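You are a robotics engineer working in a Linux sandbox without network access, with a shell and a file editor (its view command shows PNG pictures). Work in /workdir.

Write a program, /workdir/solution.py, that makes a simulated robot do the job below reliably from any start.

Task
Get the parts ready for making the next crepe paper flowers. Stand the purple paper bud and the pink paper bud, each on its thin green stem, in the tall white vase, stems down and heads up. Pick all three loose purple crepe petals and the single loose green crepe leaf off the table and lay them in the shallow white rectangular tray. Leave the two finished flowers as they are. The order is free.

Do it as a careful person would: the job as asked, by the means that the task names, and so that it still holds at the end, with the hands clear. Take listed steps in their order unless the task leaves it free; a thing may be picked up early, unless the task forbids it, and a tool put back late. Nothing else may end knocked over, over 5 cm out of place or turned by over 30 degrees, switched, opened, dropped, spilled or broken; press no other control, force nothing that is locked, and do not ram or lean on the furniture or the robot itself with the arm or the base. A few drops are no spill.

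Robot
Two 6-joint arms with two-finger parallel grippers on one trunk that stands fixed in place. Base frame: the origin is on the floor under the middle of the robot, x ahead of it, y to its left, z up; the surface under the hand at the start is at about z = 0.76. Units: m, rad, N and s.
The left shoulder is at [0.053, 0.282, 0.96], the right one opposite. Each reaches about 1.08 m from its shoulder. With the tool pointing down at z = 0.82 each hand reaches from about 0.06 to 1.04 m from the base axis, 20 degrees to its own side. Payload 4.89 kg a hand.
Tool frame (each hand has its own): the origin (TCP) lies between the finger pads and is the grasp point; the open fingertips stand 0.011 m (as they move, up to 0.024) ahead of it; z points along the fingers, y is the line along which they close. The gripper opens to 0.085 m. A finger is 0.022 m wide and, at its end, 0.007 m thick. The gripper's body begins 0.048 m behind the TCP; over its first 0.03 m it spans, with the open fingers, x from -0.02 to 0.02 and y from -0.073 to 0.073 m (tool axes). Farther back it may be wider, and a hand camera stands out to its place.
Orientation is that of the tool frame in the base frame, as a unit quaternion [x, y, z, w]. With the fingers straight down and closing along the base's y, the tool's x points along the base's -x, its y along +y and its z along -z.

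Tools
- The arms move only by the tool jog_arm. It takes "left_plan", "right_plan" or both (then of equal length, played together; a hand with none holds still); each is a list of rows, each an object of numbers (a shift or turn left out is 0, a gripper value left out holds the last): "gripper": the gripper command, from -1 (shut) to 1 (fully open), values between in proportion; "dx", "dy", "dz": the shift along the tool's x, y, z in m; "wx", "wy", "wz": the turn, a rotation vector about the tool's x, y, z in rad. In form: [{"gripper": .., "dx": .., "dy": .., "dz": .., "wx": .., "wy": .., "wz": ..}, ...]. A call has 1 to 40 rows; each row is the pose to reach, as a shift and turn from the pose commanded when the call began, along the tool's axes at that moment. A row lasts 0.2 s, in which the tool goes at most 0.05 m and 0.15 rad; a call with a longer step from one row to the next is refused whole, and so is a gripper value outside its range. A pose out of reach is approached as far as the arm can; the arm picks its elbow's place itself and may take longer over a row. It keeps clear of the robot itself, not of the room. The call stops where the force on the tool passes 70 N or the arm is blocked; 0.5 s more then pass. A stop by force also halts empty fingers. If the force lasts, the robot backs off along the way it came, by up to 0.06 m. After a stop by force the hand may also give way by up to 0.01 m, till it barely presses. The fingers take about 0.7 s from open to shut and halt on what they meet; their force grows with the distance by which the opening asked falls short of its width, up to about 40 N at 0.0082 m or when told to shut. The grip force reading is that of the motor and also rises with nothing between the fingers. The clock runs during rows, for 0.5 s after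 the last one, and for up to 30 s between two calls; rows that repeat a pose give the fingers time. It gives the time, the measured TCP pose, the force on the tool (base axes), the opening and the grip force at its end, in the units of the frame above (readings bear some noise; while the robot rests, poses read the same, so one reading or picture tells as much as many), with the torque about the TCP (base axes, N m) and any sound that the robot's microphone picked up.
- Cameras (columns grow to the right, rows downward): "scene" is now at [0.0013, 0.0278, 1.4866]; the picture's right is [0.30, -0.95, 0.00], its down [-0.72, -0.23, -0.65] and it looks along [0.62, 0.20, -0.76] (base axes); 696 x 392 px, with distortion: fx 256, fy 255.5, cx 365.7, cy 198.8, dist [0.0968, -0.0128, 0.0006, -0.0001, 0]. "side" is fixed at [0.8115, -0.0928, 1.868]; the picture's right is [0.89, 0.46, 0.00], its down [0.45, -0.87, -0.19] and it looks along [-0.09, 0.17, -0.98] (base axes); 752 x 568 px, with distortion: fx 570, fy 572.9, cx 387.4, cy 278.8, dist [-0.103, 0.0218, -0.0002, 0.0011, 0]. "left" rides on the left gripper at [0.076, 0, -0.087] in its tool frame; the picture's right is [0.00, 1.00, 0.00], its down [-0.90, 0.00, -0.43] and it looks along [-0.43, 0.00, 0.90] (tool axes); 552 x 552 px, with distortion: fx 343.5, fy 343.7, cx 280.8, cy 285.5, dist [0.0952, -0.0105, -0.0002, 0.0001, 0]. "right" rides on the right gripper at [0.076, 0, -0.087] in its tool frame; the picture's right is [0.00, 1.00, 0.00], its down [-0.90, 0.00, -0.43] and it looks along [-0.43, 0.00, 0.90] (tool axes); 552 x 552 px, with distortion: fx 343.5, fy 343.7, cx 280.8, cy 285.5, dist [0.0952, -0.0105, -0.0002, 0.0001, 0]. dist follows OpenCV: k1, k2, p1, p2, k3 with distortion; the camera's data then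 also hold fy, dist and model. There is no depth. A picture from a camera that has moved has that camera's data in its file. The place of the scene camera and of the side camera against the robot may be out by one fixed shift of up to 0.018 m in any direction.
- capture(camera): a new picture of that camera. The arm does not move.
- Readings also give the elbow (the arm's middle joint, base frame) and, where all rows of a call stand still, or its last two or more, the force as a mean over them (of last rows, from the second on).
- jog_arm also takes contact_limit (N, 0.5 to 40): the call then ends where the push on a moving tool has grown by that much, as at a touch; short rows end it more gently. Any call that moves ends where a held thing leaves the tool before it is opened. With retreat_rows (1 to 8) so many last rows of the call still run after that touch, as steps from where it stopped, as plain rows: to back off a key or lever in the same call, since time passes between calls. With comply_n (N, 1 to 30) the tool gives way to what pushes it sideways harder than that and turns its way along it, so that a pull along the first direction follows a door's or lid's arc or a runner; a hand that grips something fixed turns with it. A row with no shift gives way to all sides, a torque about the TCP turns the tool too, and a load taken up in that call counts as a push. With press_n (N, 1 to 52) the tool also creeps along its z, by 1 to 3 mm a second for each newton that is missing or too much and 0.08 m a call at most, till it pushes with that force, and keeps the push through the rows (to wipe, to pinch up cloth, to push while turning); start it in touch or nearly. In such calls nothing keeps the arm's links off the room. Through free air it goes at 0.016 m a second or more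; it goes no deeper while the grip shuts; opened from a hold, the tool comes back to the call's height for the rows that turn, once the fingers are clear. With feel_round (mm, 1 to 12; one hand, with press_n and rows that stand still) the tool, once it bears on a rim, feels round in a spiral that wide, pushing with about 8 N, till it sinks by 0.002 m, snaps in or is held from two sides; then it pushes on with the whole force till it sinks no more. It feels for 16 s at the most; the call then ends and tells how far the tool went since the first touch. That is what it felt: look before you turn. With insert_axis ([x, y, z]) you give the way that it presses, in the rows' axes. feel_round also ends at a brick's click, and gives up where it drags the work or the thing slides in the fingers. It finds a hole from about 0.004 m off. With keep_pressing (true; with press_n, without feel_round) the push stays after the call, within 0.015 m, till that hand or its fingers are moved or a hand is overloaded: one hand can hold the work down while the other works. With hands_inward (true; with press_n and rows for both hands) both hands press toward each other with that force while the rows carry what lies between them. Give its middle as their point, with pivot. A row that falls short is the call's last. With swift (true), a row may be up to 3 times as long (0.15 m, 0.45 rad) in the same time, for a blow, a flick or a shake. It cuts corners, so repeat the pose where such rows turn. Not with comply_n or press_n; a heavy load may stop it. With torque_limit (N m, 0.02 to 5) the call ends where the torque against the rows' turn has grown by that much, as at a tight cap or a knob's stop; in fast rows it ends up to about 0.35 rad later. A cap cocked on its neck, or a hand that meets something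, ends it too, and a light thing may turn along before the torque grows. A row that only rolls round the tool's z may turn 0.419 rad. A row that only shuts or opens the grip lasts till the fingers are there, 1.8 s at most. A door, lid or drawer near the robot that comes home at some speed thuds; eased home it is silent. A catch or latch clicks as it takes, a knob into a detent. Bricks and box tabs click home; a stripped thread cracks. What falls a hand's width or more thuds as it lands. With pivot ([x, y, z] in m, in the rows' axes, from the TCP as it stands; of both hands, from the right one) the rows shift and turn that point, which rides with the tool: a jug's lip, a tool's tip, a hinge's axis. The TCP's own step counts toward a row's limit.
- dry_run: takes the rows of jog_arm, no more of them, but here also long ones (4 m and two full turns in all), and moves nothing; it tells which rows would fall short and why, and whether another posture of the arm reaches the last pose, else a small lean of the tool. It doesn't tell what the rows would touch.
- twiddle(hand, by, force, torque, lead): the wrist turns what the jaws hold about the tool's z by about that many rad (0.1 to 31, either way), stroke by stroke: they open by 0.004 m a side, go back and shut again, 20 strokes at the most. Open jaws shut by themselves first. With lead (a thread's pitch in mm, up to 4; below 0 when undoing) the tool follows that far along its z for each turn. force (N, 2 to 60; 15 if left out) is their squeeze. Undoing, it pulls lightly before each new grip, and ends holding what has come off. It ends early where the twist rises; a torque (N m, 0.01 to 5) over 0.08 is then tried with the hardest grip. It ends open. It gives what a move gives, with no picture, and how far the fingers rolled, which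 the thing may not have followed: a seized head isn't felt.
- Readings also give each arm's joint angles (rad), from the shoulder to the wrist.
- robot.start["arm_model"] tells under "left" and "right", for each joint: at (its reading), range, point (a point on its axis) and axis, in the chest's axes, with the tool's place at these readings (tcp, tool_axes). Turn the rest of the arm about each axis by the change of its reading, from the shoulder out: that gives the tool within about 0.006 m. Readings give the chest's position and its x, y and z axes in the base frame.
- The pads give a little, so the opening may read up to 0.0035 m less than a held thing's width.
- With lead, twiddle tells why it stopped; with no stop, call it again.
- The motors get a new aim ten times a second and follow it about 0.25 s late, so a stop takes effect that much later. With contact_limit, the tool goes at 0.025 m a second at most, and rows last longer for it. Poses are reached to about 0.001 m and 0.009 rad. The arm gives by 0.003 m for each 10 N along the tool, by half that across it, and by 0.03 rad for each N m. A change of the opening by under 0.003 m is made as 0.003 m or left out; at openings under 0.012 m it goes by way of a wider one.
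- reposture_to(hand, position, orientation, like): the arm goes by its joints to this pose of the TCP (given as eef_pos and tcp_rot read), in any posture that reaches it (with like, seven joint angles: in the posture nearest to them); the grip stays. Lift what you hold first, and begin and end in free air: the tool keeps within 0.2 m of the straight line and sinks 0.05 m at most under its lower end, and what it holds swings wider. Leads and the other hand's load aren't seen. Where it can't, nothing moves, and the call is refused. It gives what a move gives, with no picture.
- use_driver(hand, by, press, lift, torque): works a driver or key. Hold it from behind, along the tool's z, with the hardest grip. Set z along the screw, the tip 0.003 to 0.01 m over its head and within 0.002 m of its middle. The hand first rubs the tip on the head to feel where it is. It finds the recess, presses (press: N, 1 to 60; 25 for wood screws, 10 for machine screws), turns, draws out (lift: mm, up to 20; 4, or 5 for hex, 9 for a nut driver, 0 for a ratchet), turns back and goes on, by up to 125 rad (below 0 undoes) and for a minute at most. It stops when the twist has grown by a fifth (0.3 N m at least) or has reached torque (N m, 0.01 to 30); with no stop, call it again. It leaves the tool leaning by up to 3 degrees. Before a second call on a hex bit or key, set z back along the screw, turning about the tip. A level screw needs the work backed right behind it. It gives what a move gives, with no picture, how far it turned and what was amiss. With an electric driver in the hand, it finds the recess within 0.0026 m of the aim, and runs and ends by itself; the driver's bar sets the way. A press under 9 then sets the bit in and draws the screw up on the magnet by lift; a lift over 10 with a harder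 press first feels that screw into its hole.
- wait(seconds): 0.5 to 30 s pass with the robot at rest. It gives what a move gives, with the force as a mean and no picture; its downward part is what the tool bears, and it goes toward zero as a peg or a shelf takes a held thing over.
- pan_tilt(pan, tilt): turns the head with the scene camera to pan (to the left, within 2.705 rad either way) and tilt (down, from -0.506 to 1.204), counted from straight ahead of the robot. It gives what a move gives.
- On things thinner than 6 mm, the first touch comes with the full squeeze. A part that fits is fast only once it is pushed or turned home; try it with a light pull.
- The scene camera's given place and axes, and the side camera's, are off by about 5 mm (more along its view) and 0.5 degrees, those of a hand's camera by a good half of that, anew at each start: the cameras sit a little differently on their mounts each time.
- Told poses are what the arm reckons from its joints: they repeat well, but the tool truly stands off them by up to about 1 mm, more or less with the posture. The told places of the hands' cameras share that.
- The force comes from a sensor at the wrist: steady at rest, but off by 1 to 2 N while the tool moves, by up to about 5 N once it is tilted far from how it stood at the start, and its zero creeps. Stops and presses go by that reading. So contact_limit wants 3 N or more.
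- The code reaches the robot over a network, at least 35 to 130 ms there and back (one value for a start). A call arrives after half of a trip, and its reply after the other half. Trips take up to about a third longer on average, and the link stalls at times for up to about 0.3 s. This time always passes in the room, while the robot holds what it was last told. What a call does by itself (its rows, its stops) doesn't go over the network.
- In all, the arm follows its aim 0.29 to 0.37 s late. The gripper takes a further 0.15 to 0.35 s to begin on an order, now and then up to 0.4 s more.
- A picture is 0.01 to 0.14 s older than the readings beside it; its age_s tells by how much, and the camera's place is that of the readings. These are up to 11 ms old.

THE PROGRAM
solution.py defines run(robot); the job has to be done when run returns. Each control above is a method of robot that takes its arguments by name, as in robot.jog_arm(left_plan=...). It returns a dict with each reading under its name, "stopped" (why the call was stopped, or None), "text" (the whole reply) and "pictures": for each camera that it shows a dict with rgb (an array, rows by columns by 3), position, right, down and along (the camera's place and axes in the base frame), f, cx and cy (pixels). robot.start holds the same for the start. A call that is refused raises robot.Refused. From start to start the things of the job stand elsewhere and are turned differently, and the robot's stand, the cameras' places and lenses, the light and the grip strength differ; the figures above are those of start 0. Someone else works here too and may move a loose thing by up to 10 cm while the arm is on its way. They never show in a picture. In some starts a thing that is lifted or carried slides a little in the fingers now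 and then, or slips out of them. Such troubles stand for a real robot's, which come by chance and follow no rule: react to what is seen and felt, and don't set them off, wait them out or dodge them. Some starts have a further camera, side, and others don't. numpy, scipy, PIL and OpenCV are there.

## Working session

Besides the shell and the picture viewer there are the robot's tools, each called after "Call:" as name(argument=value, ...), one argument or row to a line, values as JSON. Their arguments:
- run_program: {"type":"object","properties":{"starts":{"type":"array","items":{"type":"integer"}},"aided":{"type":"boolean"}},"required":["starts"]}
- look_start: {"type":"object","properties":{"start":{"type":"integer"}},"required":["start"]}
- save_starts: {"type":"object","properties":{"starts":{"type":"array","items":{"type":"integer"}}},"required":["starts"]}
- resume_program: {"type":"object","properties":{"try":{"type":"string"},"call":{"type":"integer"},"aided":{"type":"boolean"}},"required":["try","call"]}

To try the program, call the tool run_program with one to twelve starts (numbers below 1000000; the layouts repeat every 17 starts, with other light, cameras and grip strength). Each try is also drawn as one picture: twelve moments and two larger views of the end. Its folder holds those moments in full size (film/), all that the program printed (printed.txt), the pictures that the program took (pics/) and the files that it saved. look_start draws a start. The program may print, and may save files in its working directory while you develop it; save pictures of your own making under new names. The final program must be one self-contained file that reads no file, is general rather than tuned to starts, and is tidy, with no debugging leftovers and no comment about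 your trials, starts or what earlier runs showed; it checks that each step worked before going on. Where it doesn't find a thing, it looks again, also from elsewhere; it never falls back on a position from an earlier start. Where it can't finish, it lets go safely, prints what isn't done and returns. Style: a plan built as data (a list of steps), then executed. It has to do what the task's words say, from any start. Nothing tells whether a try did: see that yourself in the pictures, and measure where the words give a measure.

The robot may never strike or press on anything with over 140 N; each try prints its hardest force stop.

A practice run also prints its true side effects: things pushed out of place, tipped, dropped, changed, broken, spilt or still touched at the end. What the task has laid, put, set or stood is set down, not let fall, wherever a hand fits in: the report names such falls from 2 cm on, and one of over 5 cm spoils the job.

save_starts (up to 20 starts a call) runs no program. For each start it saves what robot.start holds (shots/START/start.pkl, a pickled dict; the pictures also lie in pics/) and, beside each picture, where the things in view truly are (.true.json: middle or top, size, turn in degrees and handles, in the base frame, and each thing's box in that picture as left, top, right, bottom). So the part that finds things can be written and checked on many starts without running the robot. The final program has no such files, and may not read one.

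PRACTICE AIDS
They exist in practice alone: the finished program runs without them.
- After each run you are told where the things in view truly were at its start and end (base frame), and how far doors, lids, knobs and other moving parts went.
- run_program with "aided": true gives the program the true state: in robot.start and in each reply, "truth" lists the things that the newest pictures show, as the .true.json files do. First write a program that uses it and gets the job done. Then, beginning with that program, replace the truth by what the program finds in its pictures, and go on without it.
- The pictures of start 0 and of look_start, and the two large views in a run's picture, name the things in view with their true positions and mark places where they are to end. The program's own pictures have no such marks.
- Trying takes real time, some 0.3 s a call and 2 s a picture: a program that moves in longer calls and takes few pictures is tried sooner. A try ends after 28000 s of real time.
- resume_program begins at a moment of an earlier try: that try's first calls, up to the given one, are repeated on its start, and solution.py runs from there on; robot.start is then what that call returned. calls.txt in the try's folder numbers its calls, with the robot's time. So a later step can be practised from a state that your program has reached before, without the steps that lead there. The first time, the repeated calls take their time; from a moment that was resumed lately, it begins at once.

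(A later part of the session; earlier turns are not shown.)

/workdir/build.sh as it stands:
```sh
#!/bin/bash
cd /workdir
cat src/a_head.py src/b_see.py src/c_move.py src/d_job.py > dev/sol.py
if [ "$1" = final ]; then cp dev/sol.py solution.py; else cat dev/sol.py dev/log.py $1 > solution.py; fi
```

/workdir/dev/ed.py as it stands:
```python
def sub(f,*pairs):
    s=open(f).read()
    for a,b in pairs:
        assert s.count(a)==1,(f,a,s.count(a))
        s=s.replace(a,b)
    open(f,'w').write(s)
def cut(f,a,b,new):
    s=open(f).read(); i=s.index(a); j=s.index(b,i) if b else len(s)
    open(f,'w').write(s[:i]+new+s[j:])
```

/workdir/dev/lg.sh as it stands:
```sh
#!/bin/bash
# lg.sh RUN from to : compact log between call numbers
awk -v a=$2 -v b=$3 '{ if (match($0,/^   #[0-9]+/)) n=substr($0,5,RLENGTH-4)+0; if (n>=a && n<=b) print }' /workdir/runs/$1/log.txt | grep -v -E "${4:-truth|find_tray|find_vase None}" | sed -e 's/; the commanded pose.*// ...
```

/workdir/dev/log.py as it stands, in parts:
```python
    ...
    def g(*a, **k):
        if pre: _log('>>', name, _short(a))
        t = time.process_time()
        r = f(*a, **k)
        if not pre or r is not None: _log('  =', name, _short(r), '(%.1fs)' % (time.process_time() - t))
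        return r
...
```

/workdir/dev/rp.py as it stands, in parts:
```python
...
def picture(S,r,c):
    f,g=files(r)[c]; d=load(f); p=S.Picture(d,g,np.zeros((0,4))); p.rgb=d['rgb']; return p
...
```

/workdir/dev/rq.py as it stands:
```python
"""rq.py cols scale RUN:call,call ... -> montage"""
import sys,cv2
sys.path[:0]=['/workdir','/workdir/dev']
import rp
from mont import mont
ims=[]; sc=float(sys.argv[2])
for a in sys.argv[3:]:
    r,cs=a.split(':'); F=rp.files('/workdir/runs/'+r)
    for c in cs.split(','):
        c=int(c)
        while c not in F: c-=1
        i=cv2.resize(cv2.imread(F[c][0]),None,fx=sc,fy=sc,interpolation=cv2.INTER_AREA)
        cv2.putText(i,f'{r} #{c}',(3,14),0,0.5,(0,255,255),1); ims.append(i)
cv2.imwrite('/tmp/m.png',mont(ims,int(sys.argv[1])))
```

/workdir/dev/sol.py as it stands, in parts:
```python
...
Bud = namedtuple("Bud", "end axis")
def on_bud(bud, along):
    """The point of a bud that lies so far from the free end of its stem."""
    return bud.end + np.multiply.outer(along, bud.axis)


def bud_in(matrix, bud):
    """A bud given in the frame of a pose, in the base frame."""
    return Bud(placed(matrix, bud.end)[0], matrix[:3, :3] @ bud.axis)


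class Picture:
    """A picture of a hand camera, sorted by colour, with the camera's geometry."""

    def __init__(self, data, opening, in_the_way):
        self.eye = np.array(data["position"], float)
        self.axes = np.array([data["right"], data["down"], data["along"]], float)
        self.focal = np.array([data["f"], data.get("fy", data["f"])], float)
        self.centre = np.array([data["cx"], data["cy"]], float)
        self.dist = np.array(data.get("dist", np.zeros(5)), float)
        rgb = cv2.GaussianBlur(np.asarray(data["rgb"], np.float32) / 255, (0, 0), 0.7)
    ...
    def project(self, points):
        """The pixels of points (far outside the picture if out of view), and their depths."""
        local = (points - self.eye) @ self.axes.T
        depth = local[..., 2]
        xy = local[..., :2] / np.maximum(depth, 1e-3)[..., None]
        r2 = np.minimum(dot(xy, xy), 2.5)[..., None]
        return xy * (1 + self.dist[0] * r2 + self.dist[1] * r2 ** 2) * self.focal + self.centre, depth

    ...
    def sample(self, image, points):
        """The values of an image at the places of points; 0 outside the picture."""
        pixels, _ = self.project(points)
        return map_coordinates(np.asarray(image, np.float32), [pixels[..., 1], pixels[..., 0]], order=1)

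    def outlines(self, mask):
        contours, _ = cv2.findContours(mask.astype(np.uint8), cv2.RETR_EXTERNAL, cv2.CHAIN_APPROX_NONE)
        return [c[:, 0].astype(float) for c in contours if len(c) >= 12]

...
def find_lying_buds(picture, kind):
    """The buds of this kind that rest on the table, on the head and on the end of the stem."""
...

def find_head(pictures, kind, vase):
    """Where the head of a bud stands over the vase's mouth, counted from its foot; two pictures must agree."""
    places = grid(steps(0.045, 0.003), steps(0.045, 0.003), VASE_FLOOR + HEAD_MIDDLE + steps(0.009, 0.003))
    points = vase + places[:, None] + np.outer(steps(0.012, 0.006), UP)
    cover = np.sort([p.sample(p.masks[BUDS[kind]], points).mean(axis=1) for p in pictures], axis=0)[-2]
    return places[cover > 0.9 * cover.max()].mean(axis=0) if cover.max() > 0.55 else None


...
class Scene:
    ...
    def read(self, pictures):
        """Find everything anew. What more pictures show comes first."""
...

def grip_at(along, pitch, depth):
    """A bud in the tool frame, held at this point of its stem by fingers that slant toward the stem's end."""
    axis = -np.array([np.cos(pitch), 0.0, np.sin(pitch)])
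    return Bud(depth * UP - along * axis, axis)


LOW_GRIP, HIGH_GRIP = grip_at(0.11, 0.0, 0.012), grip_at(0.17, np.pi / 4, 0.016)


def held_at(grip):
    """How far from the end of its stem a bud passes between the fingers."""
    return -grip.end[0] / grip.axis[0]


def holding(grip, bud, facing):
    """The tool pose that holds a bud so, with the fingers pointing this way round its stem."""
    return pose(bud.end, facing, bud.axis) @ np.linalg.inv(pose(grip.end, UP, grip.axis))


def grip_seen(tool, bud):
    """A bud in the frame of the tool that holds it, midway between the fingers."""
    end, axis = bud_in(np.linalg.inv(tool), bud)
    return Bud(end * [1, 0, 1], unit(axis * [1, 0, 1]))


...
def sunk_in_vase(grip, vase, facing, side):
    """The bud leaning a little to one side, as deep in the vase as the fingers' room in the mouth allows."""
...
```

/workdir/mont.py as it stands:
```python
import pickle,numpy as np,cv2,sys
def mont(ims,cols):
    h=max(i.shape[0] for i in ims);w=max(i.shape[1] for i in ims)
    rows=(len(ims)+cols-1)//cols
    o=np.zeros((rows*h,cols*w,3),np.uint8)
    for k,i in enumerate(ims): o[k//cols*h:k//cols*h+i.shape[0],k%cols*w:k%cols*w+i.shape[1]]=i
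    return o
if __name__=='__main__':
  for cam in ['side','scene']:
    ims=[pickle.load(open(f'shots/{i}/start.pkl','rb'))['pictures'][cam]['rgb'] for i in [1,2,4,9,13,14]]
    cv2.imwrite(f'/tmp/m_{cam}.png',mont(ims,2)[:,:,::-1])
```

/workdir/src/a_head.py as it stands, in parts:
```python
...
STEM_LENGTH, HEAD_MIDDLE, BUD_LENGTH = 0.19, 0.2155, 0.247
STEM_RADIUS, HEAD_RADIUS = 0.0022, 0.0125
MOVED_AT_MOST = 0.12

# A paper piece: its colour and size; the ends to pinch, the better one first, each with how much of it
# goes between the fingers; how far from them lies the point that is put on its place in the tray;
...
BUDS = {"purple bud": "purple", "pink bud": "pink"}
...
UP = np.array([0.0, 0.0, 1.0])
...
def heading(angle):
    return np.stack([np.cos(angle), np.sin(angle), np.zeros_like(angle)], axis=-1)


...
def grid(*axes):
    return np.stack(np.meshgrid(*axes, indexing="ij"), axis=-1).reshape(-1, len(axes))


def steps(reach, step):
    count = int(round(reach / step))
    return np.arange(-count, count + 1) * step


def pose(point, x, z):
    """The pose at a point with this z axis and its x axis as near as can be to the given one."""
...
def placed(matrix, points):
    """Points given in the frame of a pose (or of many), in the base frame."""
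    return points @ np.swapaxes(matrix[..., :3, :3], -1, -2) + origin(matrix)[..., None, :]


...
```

View /tmp/m.png

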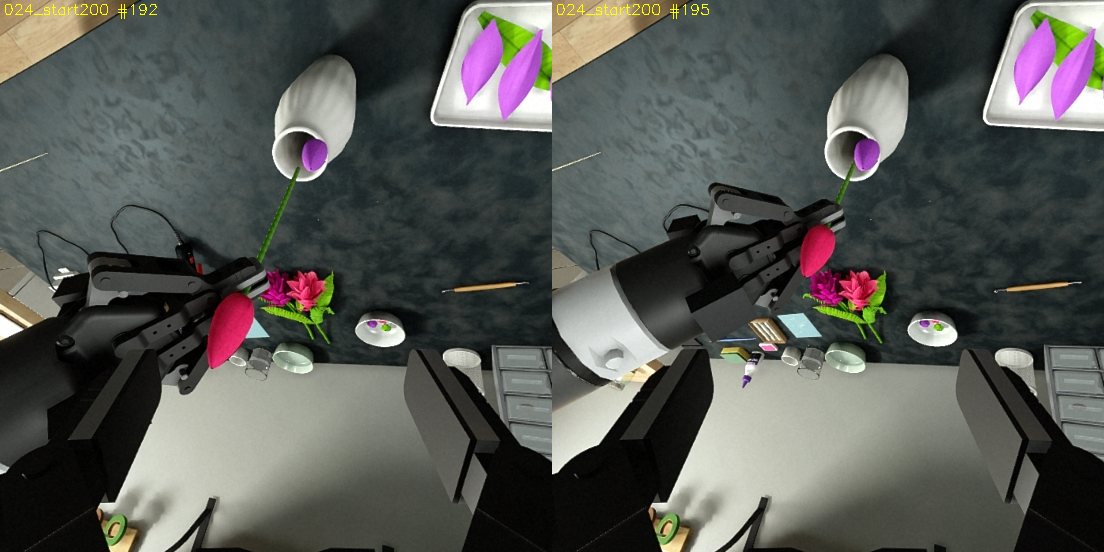

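```bash
cd /workdir; cat > /tmp/t.py <<'E'
import sys; sys.path[:0]=['/workdir/dev','/workdir']
import sol as S, rp, numpy as np, cv2
np.set_printoptions(precision=3,suppress=True,linewidth=200)
p=rp.picture(S,'024_start200',195)
im=p.rgb.copy(); m=np.zeros_like(im); m[p.masks['pink']]=(255,0,0); m[p.masks['green']]=(0,255,0); m[p.masks['purple']]=(0,0,255)
o=np.hstack([im[130:350,200:380],m[130:350,200:380]]); cv2.imwrite('/tmp/m.png',cv2.resize(o,None,fx=3,fy=3,interpolation=0)[...,::-1])
print(p.eye,p.axes)
E
python /tmp/t.py; dev/lg.sh 024_start177 205 330 "truth|find_vase|plan_insertion|vase_stays"  | awk '/stand_in_vase \[., pink/{f=1} f' | head -135 | cut -c1-170
```

```text
[0.267 0.001 1.304] [[ 0.395  0.881 -0.259]
 [ 0.663 -0.078  0.745]
 [ 0.636 -0.466 -0.615]]
>> stand_in_vase [., pink bud]
>> next_loose [., pink bud]
  = next_loose Bud([0.9889 0.2504 0.7622],[-0.0222 -0.9989  0.0408]) (0.0s)
>> take_bud [., pink bud, Bud([0.9889 0.2504 0.7622],[-0.0222 -0.9989  0.0408])]
  = plan_stem_grasp [left, Pose([0.9819 0.1326 0.7865],x[0.02 1.   0.  ],z[ 0.22 -0.   -0.97])] (0.1s)
   #232 right 3 rows  t 403.8 [0.6076, -0.1909, 1.0311] gap 0.0852 F [-1.0, 1.3, 0.6] 
   #233 right 10 rows  t 406.5 [0.4195, -0.4999, 1.2201] gap 0.0852 F [-0.4, -0.3, -0.7] 
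>> look_closer [., left, pink bud, Bud([0.9889 0.2504 0.7622],[-0.0222 -0.9989  0.0408])]
   #234 left 16 rows  t 410.6 [0.8744, 0.0872, 1.0315] gap 0.0852 F [-0.1, 0.0, 0.3] 
   #235 capture left
  = look_closer [Bud([0.9781 0.253  0.7623],[-0.0179 -0.999   0.0405]), .] (0.2s)
  = plan_stem_grasp [left, Pose([0.9725 0.1352 0.7861],x[ 0.02  1.   -0.  ],z[ 0.18 -0.   -0.98])] (0.1s)
   #236 left 7 rows  t 413.3 [0.9539, 0.1366, 0.8887] gap 0.0852 F [0.7, 0.1, 0.1] 
   #237 capture left
   #238 left 1 rows  t 415.1 [0.9544, 0.1366, 0.8892] gap 0.0144 F [0.6, 0.0, -0.2] 
>> land [., left, Pose([0.972  0.1305 0.7861],x[ 0.02  1.   -0.  ],z[ 0.18 -0.   -0.98])]
   #239 left 4 rows  t 416.8 [0.9695, 0.1303, 0.8015] gap 0.0144 F [-0.4, 0.3, -0.1] 
   #240 left 6 rows {'contact_limit': 3} t 418.7 [0.9724, 0.1303, 0.7851] gap 0.0144 F [0.0, 0.5, 1.0] stopped in row 6 (left hand): touch
   #241 left 1 rows  t 420.2 [0.9724, 0.1302, 0.7852] gap 0.0048 F [0.0, 0.6, 0.5] 
>> lift [., left]
   #242 left 6 rows  t 422.2 [0.9533, 0.1307, 0.8877] gap 0.0048 F [0.8, 0.6, -0.6] 
  = take_bud left (0.7s)
>> pass_bud [., left]
  = plan_handover [Pose([ 0.6094 -0.0649  1.169 ],x[-0.02  0.03 -1.  ],z[ 0.57 -0.82 -0.04]), [0.5735 0.8192 0.    ]] (0.0s)
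   #243 left 15 rows  t 426.2 [0.6082, -0.0621, 1.1708] gap 0.0048 F [-1.4, 3.2, -0.1] 
   #244 right 10 rows  t 429.2 [0.5602, -0.1645, 1.324] gap 0.0852 F [-1.5, 1.5, 0.1] 
   #245 capture right
>> measure_grip [., left, .]
  = measure_grip Bud([ 0.6194 -0.0791  1.042 ],[0.003  0.0046 1.    ]) (0.0s)
   #246 right 3 rows  t 431.4 [0.5823, -0.1339, 1.2797] gap 0.0356 F [-0.9, 0.9, 0.3] 
   #247 right 2 rows  t 432.5 [0.6015, -0.1045, 1.2445] gap 0.0356 F [-1.0, 1.0, 0.3] 
   #248 right 7 rows {'contact_limit': 3} t 434.6 [0.6135, -0.0871, 1.2228] gap 0.0356 F [-1.1, 1.0, 0.1] 
   #249 right 1 rows  t 436.3 [0.6137, -0.0872, 1.2227] gap 0.0052 F [-1.3, 0.9, 0.4] 
   #250 left 1 rows  t 437.7 [0.609, -0.0623, 1.1702] gap 0.03 F [-1.1, 2.9, -0.2] 
   #251 left 6 rows  t 439.6 [0.5348, 0.0439, 1.175] gap 0.03 F [-1.2, 3.2, 0.3] 
  = pass_bud right (0.3s)
>> insert_bud [., right]
   #252 left 14 rows  t 443.4 [0.4206, 0.5002, 1.222] gap 0.03 F [0.8, -0.2, -0.7] 
   #253 right 4 rows  t 445.3 [0.6449, -0.2022, 1.1803] gap 0.0052 F [-1.1, 1.1, 0.4] 
   #254 right 2 rows  t 446.4 [0.6878, -0.2427, 1.1563] gap 0.0052 F [-1.3, 1.5, 0.5] 
   #255 capture right
   #256 right 6 rows  t 448.6 [0.8015, -0.1657, 1.156] gap 0.0052 F [-0.9, 0.8, 0.1] 
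   #257 left 10 rows  t 451.7 [0.6036, 0.1093, 1.2639] gap 0.0852 F [-0.3, 1.9, 0.0] 
   #258 capture left
>> measure_grip [., right, .]
  = measure_grip Bud([ 0.8002 -0.1525  0.9838],[ 0.0682 -0.0372  0.997 ]) (0.0s)
  = insert_bud False (0.8s)
>> pass_bud [., right]
   #259 left 10 rows  t 454.9 [0.4202, 0.4996, 1.2199] gap 0.0852 F [0.9, 0.2, -0.5] 
  = plan_handover [Pose([ 0.6129 -0.0902  1.222 ],x[-0.41 -0.58 -0.7 ],z[ 0.4   0.57 -0.71]), [ 0.5735 -0.8192  0.    ]] (0.0s)
   #260 right 6 rows  t 457.0 [0.6741, -0.0383, 1.1568] gap 0.0052 F [-0.7, 0.8, 0.2] 
   #261 right 3 rows  t 458.3 [0.6133, -0.0913, 1.2209] gap 0.0052 F [-0.7, 1.0, 0.1] 
   #262 left 15 rows  t 462.1 [0.5397, 0.0372, 1.1589] gap 0.0852 F [-1.4, 3.2, 0.0] 
   #263 capture left
>> measure_grip [., right, .]
  = measure_grip Bud([ 0.6194 -0.0804  1.0519],[ 0.0053 -0.0026  1.    ]) (0.0s)
   #264 left 3 rows  t 464.3 [0.567, -0.0053, 1.1627] gap 0.0348 F [-1.6, 3.2, -0.3] 
   #265 left 3 rows  t 465.6 [0.596, -0.0468, 1.162] gap 0.0348 F [-1.9, 3.1, -0.3] 
   #266 left 7 rows {'contact_limit': 3} t 467.7 [0.6138, -0.0705, 1.1627] gap 0.0348 F [-1.6, 3.3, 0.0] 
   #267 left 1 rows  t 469.3 [0.6133, -0.0708, 1.1626] gap 0.0048 F [-3.1, 2.2, 0.3] 
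   #268 right 1 rows  t 470.7 [0.6138, -0.0906, 1.2212] gap 0.03 F [-0.8, 1.0, -0.1] 
   #269 right 6 rows  t 472.6 [0.5609, -0.1661, 1.3136] gap 0.03 F [-1.0, 1.4, -0.4] 
  = pass_bud left (0.4s)
>> pass_bud [., left]
   #270 right 10 rows  t 475.5 [0.4213, -0.5009, 1.2221] gap 0.03 F [-0.4, -0.3, -1.0] 
  = plan_handover [Pose([ 0.6131 -0.0702  1.16  ],x[ 0.  0. -1.],z[ 0.57 -0.82  0.  ]), [0.5735 0.8192 0.    ]] (0.0s)
   #271 right 10 rows  t 478.3 [0.5617, -0.1651, 1.3215] gap 0.0848 F [-1.0, 0.8, -0.2] 
   #272 capture right
>> measure_grip [., left, .]
  = measure_grip Bud([ 0.6203 -0.0797  1.0405],[ 0.0072 -0.0111  0.9999]) (0.0s)
   #273 right 3 rows  t 480.4 [0.5838, -0.1378, 1.278] gap 0.0352 F [-0.9, 0.5, -0.1] 
   #274 right 2 rows  t 481.6 [0.6032, -0.1086, 1.2422] gap 0.0352 F [-1.2, 1.0, 0.3] 
   #275 right 7 rows {'contact_limit': 3} t 483.7 [0.6151, -0.0913, 1.2221] gap 0.0352 F [-1.0, 0.6, 0.0] 
   #276 right 1 rows  t 485.2 [0.6149, -0.0912, 1.222] gap 0.0048 F [-2.2, 0.8, 0.1] 
   #277 left 1 rows  t 486.8 [0.6141, -0.0707, 1.1626] gap 0.03 F [-1.5, 3.0, 0.1] 
   #278 left 6 rows  t 488.7 [0.5388, 0.0356, 1.1629] gap 0.03 F [-1.5, 2.9, 0.1] 
  = pass_bud right (0.3s)
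>> insert_bud [., right]
   #279 left 15 rows  t 492.7 [0.4202, 0.4998, 1.2203] gap 0.03 F [-0.1, 0.1, -0.4] 
   #280 right 4 rows  t 494.4 [0.6454, -0.2008, 1.1805] gap 0.0048 F [-1.3, 1.3, 0.6] 
   #281 right 2 rows  t 495.5 [0.6874, -0.2415, 1.1564] gap 0.0048 F [-1.4, 1.1, 0.5] 
   #282 capture right
   #283 right 6 rows  t 497.8 [0.8021, -0.1644, 1.1553] gap 0.0048 F [-1.5, 0.8, -0.2] 
   #284 left 10 rows  t 500.8 [0.6055, 0.1105, 1.2637] gap 0.0852 F [-1.1, 1.8, -0.2] 
   #285 capture left
>> measure_grip [., right, .]
  = measure_grip Bud([ 0.8002 -0.152   0.9828],[ 0.0694 -0.0333  0.997 ]) (0.0s)
  = insert_bud False (0.8s)
>> pass_bud [., right]
   #286 left 10 rows  t 504.0 [0.4198, 0.4994, 1.2174] gap 0.0852 F [0.5, -0.1, -0.6] 
  = plan_handover [Pose([ 0.6129 -0.0901  1.2235],x[-0.41 -0.58 -0.7 ],z[ 0.4   0.58 -0.71]), [ 0.5735 -0.8192  0.    ]] (0.0s)
   #287 right 6 rows  t 506.0 [0.6747, -0.037, 1.1801] gap 0.0048 F [-0.5, 0.5, 0.8] 
   #288 right 3 rows  t 507.4 [0.6139, -0.0897, 1.224] gap 0.0048 F [-0.4, 0.8, -0.1] 
   #289 left 15 rows  t 511.2 [0.5396, 0.0369, 1.1604] gap 0.0852 F [-1.6, 3.5, 0.5] 
   #290 capture left
>> measure_grip [., right, .]
  = measure_grip Bud([ 0.6205 -0.0786  1.0533],[ 0.0016 -0.0033  1.    ]) (0.1s)
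   #291 left 2 rows  t 513.1 [0.5679, -0.0045, 1.1639] gap 0.0352 F [-1.4, 3.6, 0.3] 
   #292 left 2 rows  t 514.3 [0.5964, -0.0435, 1.1634] gap 0.0352 F [-1.9, 3.2, -0.2] 
   #293 left 7 rows {'contact_limit': 3} t 516.4 [0.6145, -0.0693, 1.1631] gap 0.0352 F [-1.7, 3.2, 1.1] 
   #294 left 1 rows  t 517.9 [0.6139, -0.0692, 1.1631] gap 0.0048 F [-4.1, 1.9, 1.0] 
   #295 right 1 rows  t 519.3 [0.6139, -0.0896, 1.2237] gap 0.03 F [-1.3, 0.7, -0.2] 
   #296 right 6 rows  t 521.2 [0.5608, -0.1656, 1.3162] gap 0.03 F [-1.2, 0.9, -0.4] 
  = pass_bud left (0.4s)
>> pass_bud [., left]
   #297 right 10 rows  t 524.0 [0.4208, -0.4995, 1.2211] gap 0.03 F [-0.2, -0.2, -0.5] 
  = plan_handover [Pose([ 0.6131 -0.0702  1.16  ],x[ 0.  0. -1.],z[ 0.57 -0.82  0.  ]), [0.5735 0.8192 0.    ]] (0.0s)
   #298 right 10 rows  t 527.0 [0.5614, -0.164, 1.3206] gap 0.0848 F [-0.8, 0.3, -0.5] 
   #299 capture right
>> measure_grip [., left, .]
  = measure_grip Bud([ 0.6217 -0.0787  1.0422],[ 0.0022 -0.0085  1.    ]) (0.0s)
   #300 right 3 rows  t 528.6 [0.5837, -0.1367, 1.2794] gap 0.0348 F [-0.9, 0.7, 0.0] 
   #301 right 2 rows  t 529.7 [0.6034, -0.1071, 1.2451] gap 0.0348 F [-1.4, 0.6, -0.5] 
   #302 right 7 rows {'contact_limit': 3} t 531.9 [0.6152, -0.0896, 1.2236] gap 0.0348 F [-1.1, 0.5, 0.4] 
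   #303 right 1 rows  t 533.4 [0.615, -0.0896, 1.2236] gap 0.0048 F [-1.8, 0.4, 0.2] 
   #304 left 1 rows  t 535.0 [0.6142, -0.0692, 1.1635] gap 0.03 F [-2.0, 3.2, 0.3] 
   #305 left 6 rows  t 537.1 [0.5392, 0.0372, 1.1633] gap 0.03 F [-1.5, 3.0, 0.4] 
  = pass_bud right (0.3s)
>> insert_bud [., right]
   #306 left 15 rows  t 540.9 [0.4202, 0.4993, 1.2197] gap 0.03 F [1.0, 0.1, -0.3] 
   #307 right 4 rows  t 542.6 [0.6462, -0.2, 1.1796] gap 0.0048 F [-1.1, 1.2, 0.1] 
   #308 right 2 rows  t 543.8 [0.6873, -0.2418, 1.1565] gap 0.0048 F [-1.6, 1.3, 0.4] 
   #309 capture right
   #310 right 6 rows  t 545.9 [0.8031, -0.1649, 1.1559] gap 0.0048 F [-1.7, 1.0, 0.4] 
   #311 left 10 rows  t 548.9 [0.6062, 0.1101, 1.2632] gap 0.0848 F [-1.3, 1.9, 0.4] 
   #312 capture left
>> measure_grip [., right, .]
  = measure_grip Bud([ 0.8011 -0.1515  0.9838],[ 0.0713 -0.0375  0.9968]) (0.0s)
  = insert_bud False (0.7s)
!! FAILED Failed('the pink bud does not stay in a grip that lets it reach the bottom of the vase')
>> get_clear [.]
>> draw_back [., left]
>> draw_back [., right]
>> put_back [., left]
>> put_back [., right]
```

View /tmp/m.png

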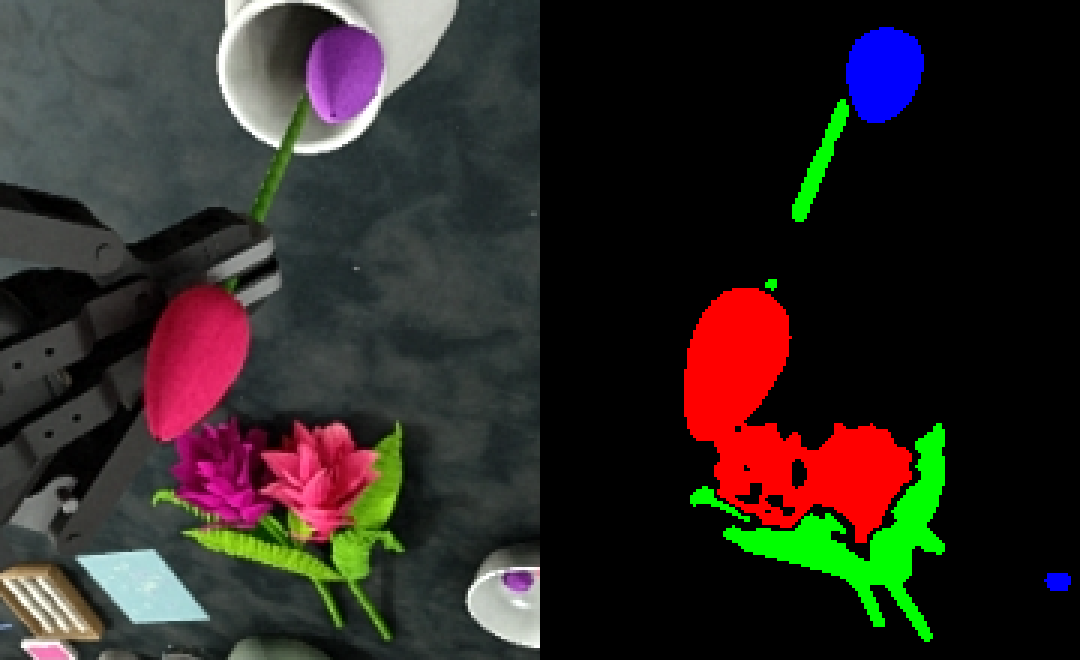

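```bash
cd /workdir; dev/lg.sh 024_start177 100 190 "truth|find_vase|plan_insertion|vase_stays"  | awk '/lay_piece \[., right/{f=1} f' | head -64 | cut -c1-170; grep -n -B25 "FAILED" runs/024_start203/log.txt | grep -v truth | cut -c1-170; head -5 runs/024_start203/calls.txt | cut -c1-300
```

```text
>> lay_piece [., right, petal]
  = plan_laying Pose([0.6001 0.0774 0.792 ],x[-1.   -0.06  0.  ],z[ 0.  0. -1.]) (0.0s)
   #121 right 4 rows  t 214.0 [0.8224, -0.3712, 1.0002] gap 0.0012 F [-0.5, 0.0, -0.6] 
   #122 right 16 rows  t 217.9 [0.6764, -0.0515, 1.0006] gap 0.0012 F [0.0, -0.3, -0.3] 
   #123 right 5 rows  t 219.6 [0.6759, -0.0533, 0.8302] gap 0.0012 F [0.4, -0.2, -0.3] 
>> check_piece [., right]
   #124 capture right
  = find_held_piece -0.35863750862724353 (0.0s)
   #125 right 7 rows  t 221.9 [0.6004, 0.0776, 0.83] gap 0.0012 F [-0.1, -0.4, 0.0] 
   #126 capture right
  = find_held_piece -0.15898604249454748 (0.0s)
  = find_tray Tray(middle=array([0.574, 0.089, 0.76 ]), yaw=np.float64(0.3641592653589793)) (0.1s)
  = plan_laying Pose([0.5629 0.129  0.792 ],x[ 0. -1.  0.],z[ 0.  0. -1.]) (0.0s)
   #127 right 2 rows  t 223.4 [0.6007, 0.0773, 0.8794] gap 0.0012 F [0.3, -0.3, -0.9] 
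   #128 right 12 rows  t 226.5 [0.6375, 0.0589, 0.8806] gap 0.0012 F [0.0, 0.2, -0.1] 
   #129 right 3 rows  t 227.8 [0.6388, -0.0008, 0.8293] gap 0.0012 F [0.3, 0.1, 0.3] 
>> check_piece [., right]
   #130 capture right
  = find_held_piece -0.46979819710051124 (0.0s)
   #131 right 7 rows  t 230.1 [0.5626, 0.1292, 0.8301] gap 0.0012 F [-0.1, 0.1, -0.1] 
   #132 capture right
  = find_held_piece -0.12536697348391437 (0.0s)
  = find_tray Tray(middle=array([0.567, 0.042, 0.76 ]), yaw=np.float64(1.8849555921538759)) (0.1s)
  = plan_laying Pose([0.6074 0.0498 0.792 ],x[-0.99  0.16  0.  ],z[ 0.  0. -1.]) (0.0s)
   #133 right 2 rows  t 231.6 [0.5629, 0.1292, 0.8807] gap 0.0012 F [0.1, -0.2, -0.7] 
   #134 right 14 rows  t 235.1 [0.5325, 0.1795, 0.8792] gap 0.0012 F [-0.2, -0.5, -0.3] 
   #135 right 2 rows  t 236.3 [0.5328, 0.1808, 0.8303] gap 0.0012 F [0.0, -0.3, 0.2] 
>> check_piece [., right]
   #136 capture right
  = find_held_piece -0.4348101165578362 (0.0s)
   #137 right 7 rows  t 238.7 [0.6082, 0.0497, 0.8297] gap 0.0012 F [-0.6, 0.2, -0.2] 
   #138 capture right
  = find_held_piece 0.010440819190846959 (0.0s)
  = find_tray Tray(middle=array([0.555, 0.068, 0.76 ]), yaw=np.float64(1.964955592153876)) (0.1s)
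  = plan_laying Pose([0.5946 0.0794 0.792 ],x[-1.    0.04  0.  ],z[ 0.  0. -1.]) (0.0s)
   #139 right 2 rows  t 240.1 [0.6075, 0.0495, 0.8802] gap 0.0012 F [-0.4, -0.2, -0.6] 
   #140 right 3 rows  t 241.4 [0.6697, 0.0089, 0.8803] gap 0.0012 F [-0.4, 0.4, -0.3] 
   #141 right 3 rows  t 242.8 [0.67, -0.0501, 0.83] gap 0.0012 F [-0.3, 0.2, -0.4] 
>> check_piece [., right]
   #142 capture right
  = find_held_piece -0.4379977770253361 (0.0s)
   #143 right 6 rows  t 245.0 [0.5948, 0.0799, 0.8294] gap 0.0012 F [-0.1, -0.1, -0.1] 
   #144 capture right
  = find_held_piece -0.24678051949093416 (0.0s)
  = find_tray Tray(middle=array([0.527, 0.072, 0.76 ]), yaw=np.float64(0.3941592653589793)) (0.1s)
  = plan_laying Pose([0.5156 0.1116 0.792 ],x[-0.04 -1.    0.  ],z[ 0.  0. -1.]) (0.0s)
   #145 right 2 rows  t 246.5 [0.5946, 0.0796, 0.8802] gap 0.0012 F [0.1, -0.2, -0.6] 
   #146 right 13 rows  t 249.8 [0.6886, 0.0789, 0.8802] gap 0.0012 F [-0.6, 0.0, -0.2] 
   #147 right 3 rows  t 251.2 [0.6453, 0.0362, 0.8296] gap 0.0012 F [-0.1, 0.0, 0.0] 
>> check_piece [., right]
   #148 capture right
  = find_held_piece -0.451506734411247 (0.0s)
   #149 right 7 rows  t 253.5 [0.5148, 0.1113, 0.8309] gap 0.0012 F [0.3, -0.3, 0.0] 
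   #150 capture right
  = find_held_piece -0.5908375800418821 (0.0s)
  = find_tray Tray(middle=array([0.56 , 0.059, 0.76 ]), yaw=np.float64(1.914955592153876)) (0.1s)
  = plan_laying Pose([0.6001 0.0682 0.792 ],x[-0.99  0.11  0.  ],z[ 0.  0. -1.]) (0.0s)
!! FAILED Failed('the tray does not stay in view')
>> get_clear [.]
>> draw_back [., left]
>> draw_back [., right]
>> lift [., right]
   #151 right 6 rows  t 255.7 [0.5151, 0.1114, 0.9359] gap 0.0012 F [-0.5, -0.3, -0.8] 
   #152 capture right
690-  = find_held_piece -0.024714884517434723 (0.0s)
691-  = find_tray None (0.1s)
692->> look_at_tray [., right]
693-   #129 right 2 rows  t 222.5 [0.4555, 0.113, 0.8802] gap 0.0012 F [0.4, 0.0, 0.3] 
694-   #130 right 7 rows  t 224.6 [0.4664, 0.1503, 1.1036] gap 0.0012 F [0.3, -0.2, -0.1] 
695-   #131 capture right
704-  = find_tray None (0.0s)
705:!! FAILED Failed('the tray is no longer where it was')
1 1.6 s jog_arm
2 1.8 s capture
3 3.2 s jog_arm
4 3.3 s capture
5 5.4 s jog_arm
```

```bash
cd /workdir; python dev/rq.py 3 0.66 024_start177:126,132,138,144,150,124 024_start203:126,128,131
```

```text
(no output)
```

View /tmp/m.png

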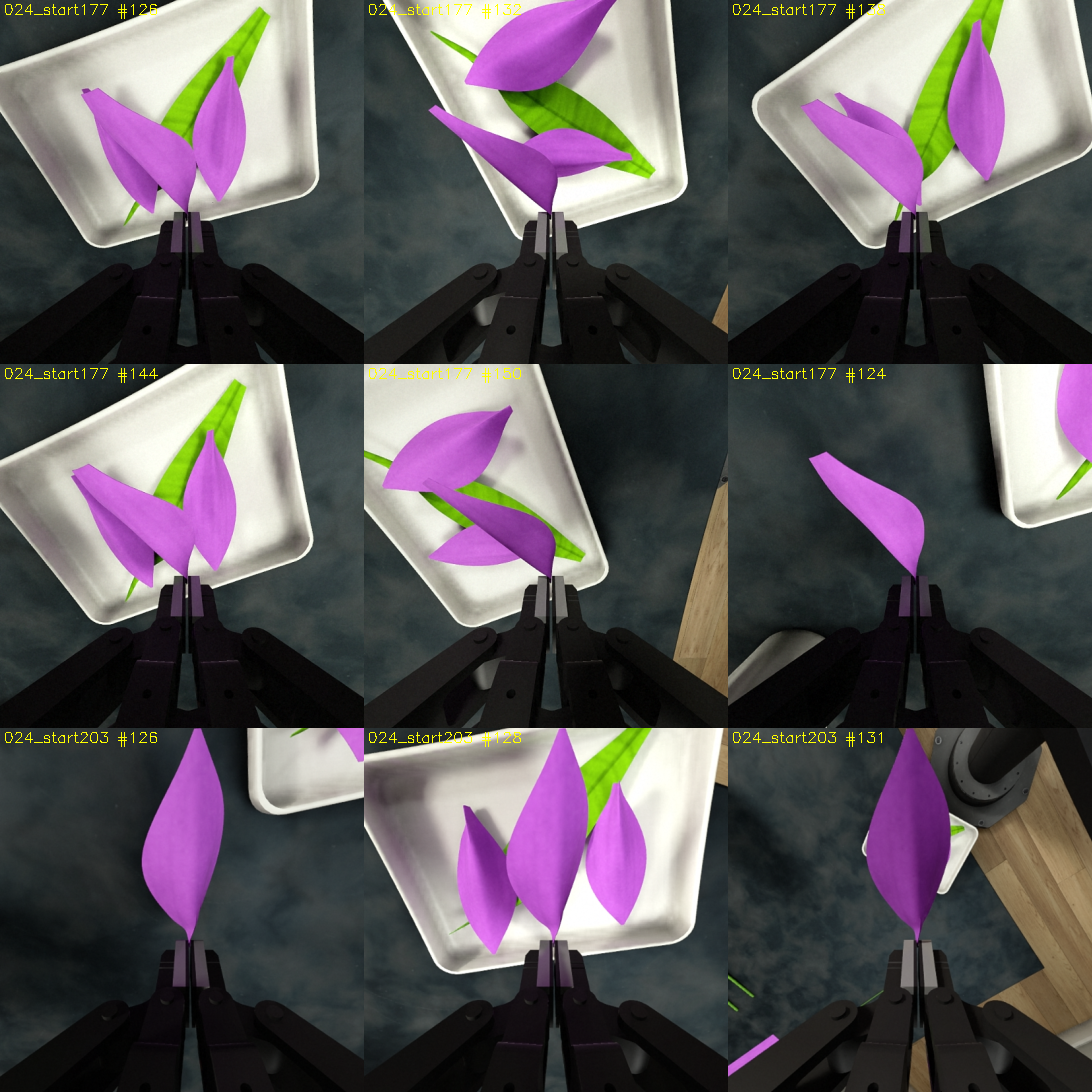

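```bash
cd /workdir; cat > /tmp/t.py <<'E'
import sys; sys.path[:0]=['/workdir/dev','/workdir']
import sol as S, rp, numpy as np, cv2
np.set_printoptions(precision=4,suppress=True,linewidth=200)
for r,c,k in(('024_start177',237,'pink bud'),('024_start177',235,'pink bud'),('024_start200',171,'pink bud')):
    p=rp.picture(S,r,c); b=S.find_lying_buds(p,k)[0]
    m=p.masks['pink'].astype(np.uint8); d=cv2.distanceTransform(m,cv2.DIST_L2,5)
    al=np.arange(.186,.252,.004); pts=S.on_bud(b,al); dep=p.project(pts)[1]
    print(np.round(al*1000)); print((p.sample(d,pts)*dep/p.focal[0]*1000).round(1))
E
python /tmp/t.py; cat dev/resume_head.py; cat runs/024_start177/pics/500_*.json 2>/dev/null | head -c 600; ls runs/024_start177
```

```text
[186. 190. 194. 198. 202. 206. 210. 214. 218. 222. 226. 230. 234. 238. 242. 246. 250.]
[ 0.   0.1  3.5  7.  10.4 13.2 13.6 13.2 12.4 11.7 10.4  9.4  8.   6.2  4.3  1.6  0. ]
[186. 190. 194. 198. 202. 206. 210. 214. 218. 222. 226. 230. 234. 238. 242. 246. 250.]
[ 0.   0.7  4.5  8.5 12.3 13.5 14.1 13.3 12.8 11.9 11.   9.7  8.2  6.7  4.7  2.1  0. ]
[186. 190. 194. 198. 202. 206. 210. 214. 218. 222. 226. 230. 234. 238. 242. 246. 250.]
[ 0.   0.   3.4  6.5  9.7 11.6 12.3 12.2 11.3 10.3  9.5  8.   6.4  4.7  2.7  0.1  0. ]


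# ---- resume support
_MODEL = {'left': {'at': [0.29199, -0.08692, 0.0, 1.40708, 1.32087, 1.5708, 0.29374], 'range': [[-2.96706, 2.96706], [-1.65806, 1.95477], [0.0, 0.0], [0.03491, 2.86234], [-1.15192, 4.76475], [-2.96706, 2.96706], [-3.05433, 3.05433]], 'point': [[0.06, 0.42, 0.0], [0.0203, 0.2878, 0.0], [0.0203, 0.2878, 0.0], [0.0226, 0.4239, 0.4234], [0.3863, 0.3146, 0.5206], [0.3498, 0.193, 0.5206], [0.4456, 0.1642, 0.4207]], 'axis': [[0.0, 0.0, -1.0], [0.2878, 0.9577, 0.0], [0.0, 0.0, 0.0], [0.2878, 0.9577, 0.0], [-0.2878, -0.9577, 0.0], [0.9577, -0.2878, 0.0008], [-0.0008, 0.0002, 1.0]], 'slides': [False, False, False, False, False, False, False], 'tcp': [0.4457, 0.1642, 0.2787], 'tool_axes': [[-1.0, -0.0017, -0.0008], [-0.0017, 1.0, -0.0002], [0.0008, -0.0002, -1.0]]}, 'right': {'at': [0.07627, -0.09111, 0.0, 1.59541, 1.50238, 1.57132, 0.07645], 'range': [[-2.96706, 2.96706], [-1.65806, 1.95477], [0.0, 0.0], [0.03491, 2.86234], [-1.15192, 4.76475], [-2.96706, 2.96706], [-3.05433, 3.05433]], 'point': [[0.06, -0.42, 0.0], [0.0495, -0.2824, 0.0], [0.0495, -0.2824, 0.0], [0.0209, -0.416, 0.4232], [0.4109, -0.3861, 0.4493], [0.4012, -0.2595, 0.4493], [0.5008, -0.2519, 0.3491]], 'axis': [[0.0, 0.0, 1.0], [-0.0763, 0.9971, 0.0], [0.0, 0.0, 0.0], [-0.0763, 0.9971, 0.0], [0.0763, -0.9971, 0.0], [-0.9971, -0.0763, 0.0019], [-0.0019, -0.0006, -1.0]], 'slides': [False, False, False, False, False, False, False], 'tcp': [0.5005, -0.252, 0.207], 'tool_axes': [[-1.0, 0.0, 0.0019], [0.0, 1.0, -0.0006], [-0.0019, -0.0006, -1.0]]}}
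def _resumed(robot):
    robot = _Spy(robot)
    robot.start = dict(robot.start, arm_model=_MODEL); robot.start['chest position'] = [0.0002, 0.0002, 0.96]
    job = Job(robot)
    return robot, job, job.rig
calls.txt
film
film.png
log.txt
pics
printed.txt
solution.py
```

```bash
cd /workdir; cat > /tmp/e.py <<'E'
import sys; sys.path[:0]=['/workdir/dev']
from ed import *
sub('src/a_head.py',("STEM_RADIUS, HEAD_RADIUS = 0.0022, 0.0125\n","""STEM_RADIUS, HEAD_RADIUS = 0.0022, 0.0125
HEAD_STATIONS = np.array([0.198, 0.209, 0.222, 0.234, 0.242])
HEAD_RADII = np.array([0.007, 0.0135, 0.0115, 0.008, 0.004])
"""))
sub('src/b_see.py',('''class Picture:
''','''def grip_at(along, pitch, depth):
    """A bud in the tool frame, held at this point of its stem by fingers that slant toward the stem's end."""
    axis = -heading(pitch)[..., [0, 2, 1]]
    return Bud(np.multiply.outer(depth, UP) - np.asarray(along)[..., None] * axis, axis)


def held_at(grip):
    """How far from the end of its stem a bud passes between the fingers."""
    return -grip.end[0] / grip.axis[0]


class Picture:
'''),('''    def outlines(self, mask):
''','''    def depth_in(self, colour, points):
        """How far inside a patch of this colour points seem to lie; below 0 outside of it."""
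        mask = self.masks[colour].astype(np.uint8)
        inside = cv2.distanceTransform(mask, cv2.DIST_L2, 5) - cv2.distanceTransform(1 - mask, cv2.DIST_L2, 5)
        return self.sample(inside, points) * self.project(points)[1] / self.focal[0]

    def outlines(self, mask):
'''),('''def find_head(''','''def find_held_bud(picture, kind, tool, expected):
    """The grip on a bud that fits a picture best, in the tool frame; None if no head of its colour is there."""
    stem = np.linspace(0.005, STEM_LENGTH - 0.005, 19)
    choices = grid(np.arange(0.02, STEM_LENGTH + 0.005, 0.005), steps(1.52, 0.04), 0.012 + steps(0.02, 0.005))
    for cap, step in ((0.008, 0.002), (0.005, 0.001), (0.004, 0.0)):
        grips = grip_at(*choices.T)
        head, line = (placed(tool, grips.end[:, None] + along[:, None] * grips.axis[:, None])
                      for along in (HEAD_STATIONS, stem))
        head_misfit = HEAD_RADII - picture.depth_in(BUDS[kind], head)
        stem_misfit = STEM_RADIUS - picture.depth_in("green", line)
        costs = 0.004 * np.abs(choices[:, 0] - held_at(expected))
        for misfit, points in ((head_misfit, head), (stem_misfit, line)):
            misfit = np.minimum(np.maximum(misfit, -0.4 * misfit), cap)
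            costs += np.where(picture.sample(picture.seen, points) > 0.5, misfit, 0.7 * cap).mean(axis=1)
        k = np.argmin(costs)
        best, choices = choices[k], choices[k] + grid(steps(4, 1), steps(6, 1) * 4, steps(3, 1)) * step
    return grip_at(*best) if np.sum(picture.sample(picture.masks[BUDS[kind]], head[k]) > 0.5) >= 3 else None


def find_head('''))
cut('src/d_job.py','def grip_at(','LOW_GRIP, HIGH_GRIP =','')
cut('src/d_job.py','def held_at(','def holding(','')
E
python /tmp/e.py; ./build.sh; cat > dev/t_held.py <<'E'
import sys,re,glob,time; sys.path[:0]=['/workdir/dev','/workdir']
import sol as S, rp, numpy as np, cv2
np.set_printoptions(precision=3,suppress=True,linewidth=200)
num=lambda s:np.array([float(x) for x in re.findall(r'-?\d+\.\d*(?:e-?\d+)?',s)])
def cases(d):
    pos={};L=open(d+'/log.txt').read().split('\n');mode=None
    for i,l in enumerate(L):
        m=re.match(r'\s+#(\d+) (left|right) .* t [\d.]+ (\[.*?\]) gap',l)
        if m: pos[m[2]]=num(m[3])
        m=re.match(r'\s+#(\d+) capture',l)
        if m: c=int(m[1])
        if l.startswith('>> stand_in_vase'): kind='pink bud' if 'pink' in l else 'purple bud'
        if '= plan_handover' in l: v=num(l); R=S.pose(np.zeros(3),v[3:6],v[6:9]); mode='H'
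        if l.startswith('>> insert_bud'): mode='I'
        if '= plan_insertion' in l and mode=='I':
            f=num(l)[:3]; side=int(l.split('],')[1].split(']')[0]); R=S.holding(S.HIGH_GRIP,S.sunk_in_vase(S.HIGH_GRIP,np.array([.7,0,.76]),f,side),f)
        if l.startswith('>> measure_grip'):
            h='left' if 'left' in l else 'right'; T=R.copy(); T[:3,3]=pos[h]
            v=num(L[i+1]) if '= measure_grip' in L[i+1] else None
            yield c,kind,mode,T,None if v is None else S.grip_seen(T,S.Bud(v[:3],v[3:6]))
par=lambda g:np.array([S.held_at(g),np.arctan2(-g.axis[2],-g.axis[0]),S.on_bud(g,S.held_at(g))[2]])
if __name__=='__main__':
  out=[]
  for d in sorted(glob.glob('runs/024_*')+glob.glob('runs/018_*')):
    for c,kind,mode,T,old in cases(d):
        p=rp.picture(S,d,c); t=time.time()
        new=S.find_held_bud(p,kind,T,S.HIGH_GRIP if abs(T[2,2])>.4 else S.LOW_GRIP); t=time.time()-t
        if old is None or new is None: print(d,c,mode,old and par(old),new and par(new)); continue
        e=par(new)-par(old); out.append((mode,abs(T[2,2])>.4,*par(old),*par(new)))
        if abs(e[0])>.005 or abs(e[1])>.025 or abs(e[2])>.004: print(d,c,mode,par(old),par(new),round(t,2))
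  for m in (('H',False),('H',True),('I',True)):
    A=np.array([o[2:] for o in out if o[:2]==m]); print(m,len(A),A.mean(0),A.std(0))
E
python dev/t_held.py
```

```text
runs/018_start172 190 I [0.168 0.787 0.015] [0.18  0.776 0.015] 0.18
runs/018_start172 193 I [0.168 0.789 0.015] [0.175 0.792 0.015] 0.18
runs/018_start172 230 I [0.168 0.78  0.014] [0.174 0.788 0.013] 0.19
runs/018_start174 168 I [0.162 0.799 0.015] [0.174 0.776 0.015] 0.18
runs/018_start174 171 I [0.161 0.77  0.017] [0.176 0.756 0.015] 0.17Traceback (most recent call last):
  File "/workdir/dev/t_held.py", line 25, in <module>
    for c,kind,mode,T,old in cases(d):
                             ~~~~~^^^
  File "/workdir/dev/t_held.py", line 16, in cases
    f=num(l)[:3]; side=int(l.split('],')[1].split(']')[0]); R=S.holding(S.HIGH_GRIP,S.sunk_in_vase(S.HIGH_GRIP,np.array([.7,0,.76]),f,side),f)
                           ~~~~~~~~~~~~~^^^
IndexError: list index out of range
```

```bash
cd /workdir; sed -i "s/if '= plan_insertion' in l and mode=='I':/if '= plan_insertion [' in l and mode=='I':/; s/if l.startswith('>> insert_bud'): mode='I'/if l.startswith('>> insert_bud'): mode='I'\n        if l.startswith('>> take_bud'): mode=None/" dev/t_held.py; python dev/t_held.py
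```

```text
runs/018_start172 190 I [0.168 0.787 0.015] [0.18  0.776 0.015] 0.18
runs/018_start172 193 I [0.168 0.789 0.015] [0.175 0.792 0.015] 0.18
runs/018_start172 230 I [0.168 0.78  0.014] [0.174 0.788 0.013] 0.19
runs/018_start174 168 I [0.162 0.799 0.015] [0.174 0.776 0.015] 0.18
runs/018_start174 171 I [0.161 0.77  0.017] [0.176 0.756 0.015] 0.18
runs/018_start182 251 I [0.164 0.783 0.017] [0.17  0.792 0.012] 0.18
runs/018_start182 254 I [0.166 0.794 0.015] [0.172 0.792 0.01 ] 0.18
runs/018_start182 290 I [0.166 0.785 0.015] [0.175 0.792 0.009] 0.19
runs/018_start182 293 I [0.168 0.786 0.013] [0.174 0.776 0.008] 0.17
runs/018_start184 184 I [0.165 0.782 0.019] [0.171 0.784 0.017] 0.17
runs/018_start185 198 I [0.164 0.8   0.018] [0.165 0.792 0.023] 0.19
runs/018_start185 239 I [0.165 0.794 0.018] [0.165 0.792 0.023] 0.17
runs/018_start186 162 I [0.167 0.793 0.017] [0.176 0.788 0.017] 0.2
runs/018_start186 165 I [0.168 0.789 0.017] [0.176 0.776 0.017] 0.19
runs/018_start186 200 I [0.168 0.779 0.017] [0.174 0.788 0.015] 0.18
runs/018_start186 203 I [0.168 0.792 0.018] [0.173 0.788 0.014] 0.22
runs/024_start194 201 I [0.172 0.78  0.016] None
runs/024_start194 204 I [0.17  0.797 0.016] [0.184 0.82  0.014] 0.18
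runs/024_start200 195 I None [0.166 0.8   0.016]
runs/024_start201 161 I [0.166 0.785 0.016] [0.171 0.776 0.014] 0.17
runs/024_start202 161 I [0.17  0.797 0.011] [0.169 0.792 0.016] 0.18
runs/024_start202 186 H [0.124 0.025 0.02 ] [0.125 0.028 0.016] 0.18
runs/024_start202 199 I [0.173 0.804 0.013] [0.196 0.82  0.014] 0.18
runs/024_start202 202 I [0.174 0.785 0.013] [0.186 0.792 0.013] 0.17
runs/024_start204 154 I [0.166 0.793 0.019] [0.167 0.796 0.023] 0.18
runs/024_start204 157 I [0.165 0.796 0.018] [0.168 0.796 0.022] 0.17
runs/024_start204 192 I [0.166 0.794 0.017] [0.169 0.792 0.022] 0.18
runs/024_start205 158 I [0.172 0.781 0.014] [0.174 0.772 0.009] 0.17
runs/024_start205 161 I [0.171 0.777 0.015] [0.172 0.796 0.011] 0.17
runs/024_start205 182 H [0.118 0.047 0.021] [0.118 0.052 0.017] 0.18
('H', False) 47 [0.12  0.026 0.018 0.12  0.028 0.018] [0.009 0.021 0.002 0.008 0.021 0.003]
('H', True) 4 [0.159 0.787 0.018 0.162 0.791 0.019] [0.002 0.006 0.    0.002 0.01  0.002]
('I', True) 87 [0.167 0.788 0.016 0.17  0.787 0.016] [0.003 0.008 0.002 0.005 0.011 0.003]
```

```bash
cd /workdir; cat > dev/t_held2.py <<'E'
from t_held import *
from mont import mont
ims=[]
for a in sys.argv[1:]:
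    d,cc=a.split(':'); d='runs/'+d
    for c,kind,mode,T,old in cases(d):
        if c!=int(cc): continue
        p=rp.picture(S,d,c); im=p.rgb[...,::-1].copy(); new=S.find_held_bud(p,kind,T,S.HIGH_GRIP)
        im[~p.seen]=im[~p.seen]//2+60
        for g,col in((S.HIGH_GRIP,(255,255,255)),(new,(0,255,255))):
            if g is None: continue
            b=S.bud_in(T,g); px,dep=p.project(S.on_bud(b,np.r_[S.HEAD_STATIONS,0,.05,.1]))
            for q,z,r in zip(px,dep,np.r_[S.HEAD_RADII,.002,.002,.002]): cv2.circle(im,tuple(int(v) for v in q),int(r/z*343),col,1)
        ims.append(im)
cv2.imwrite('/tmp/m.png',mont(ims,2))
E
python dev/t_held2.py 024_start194:201 024_start202:199 018_start174:168 018_start172:190
```

```text
(no output)
```

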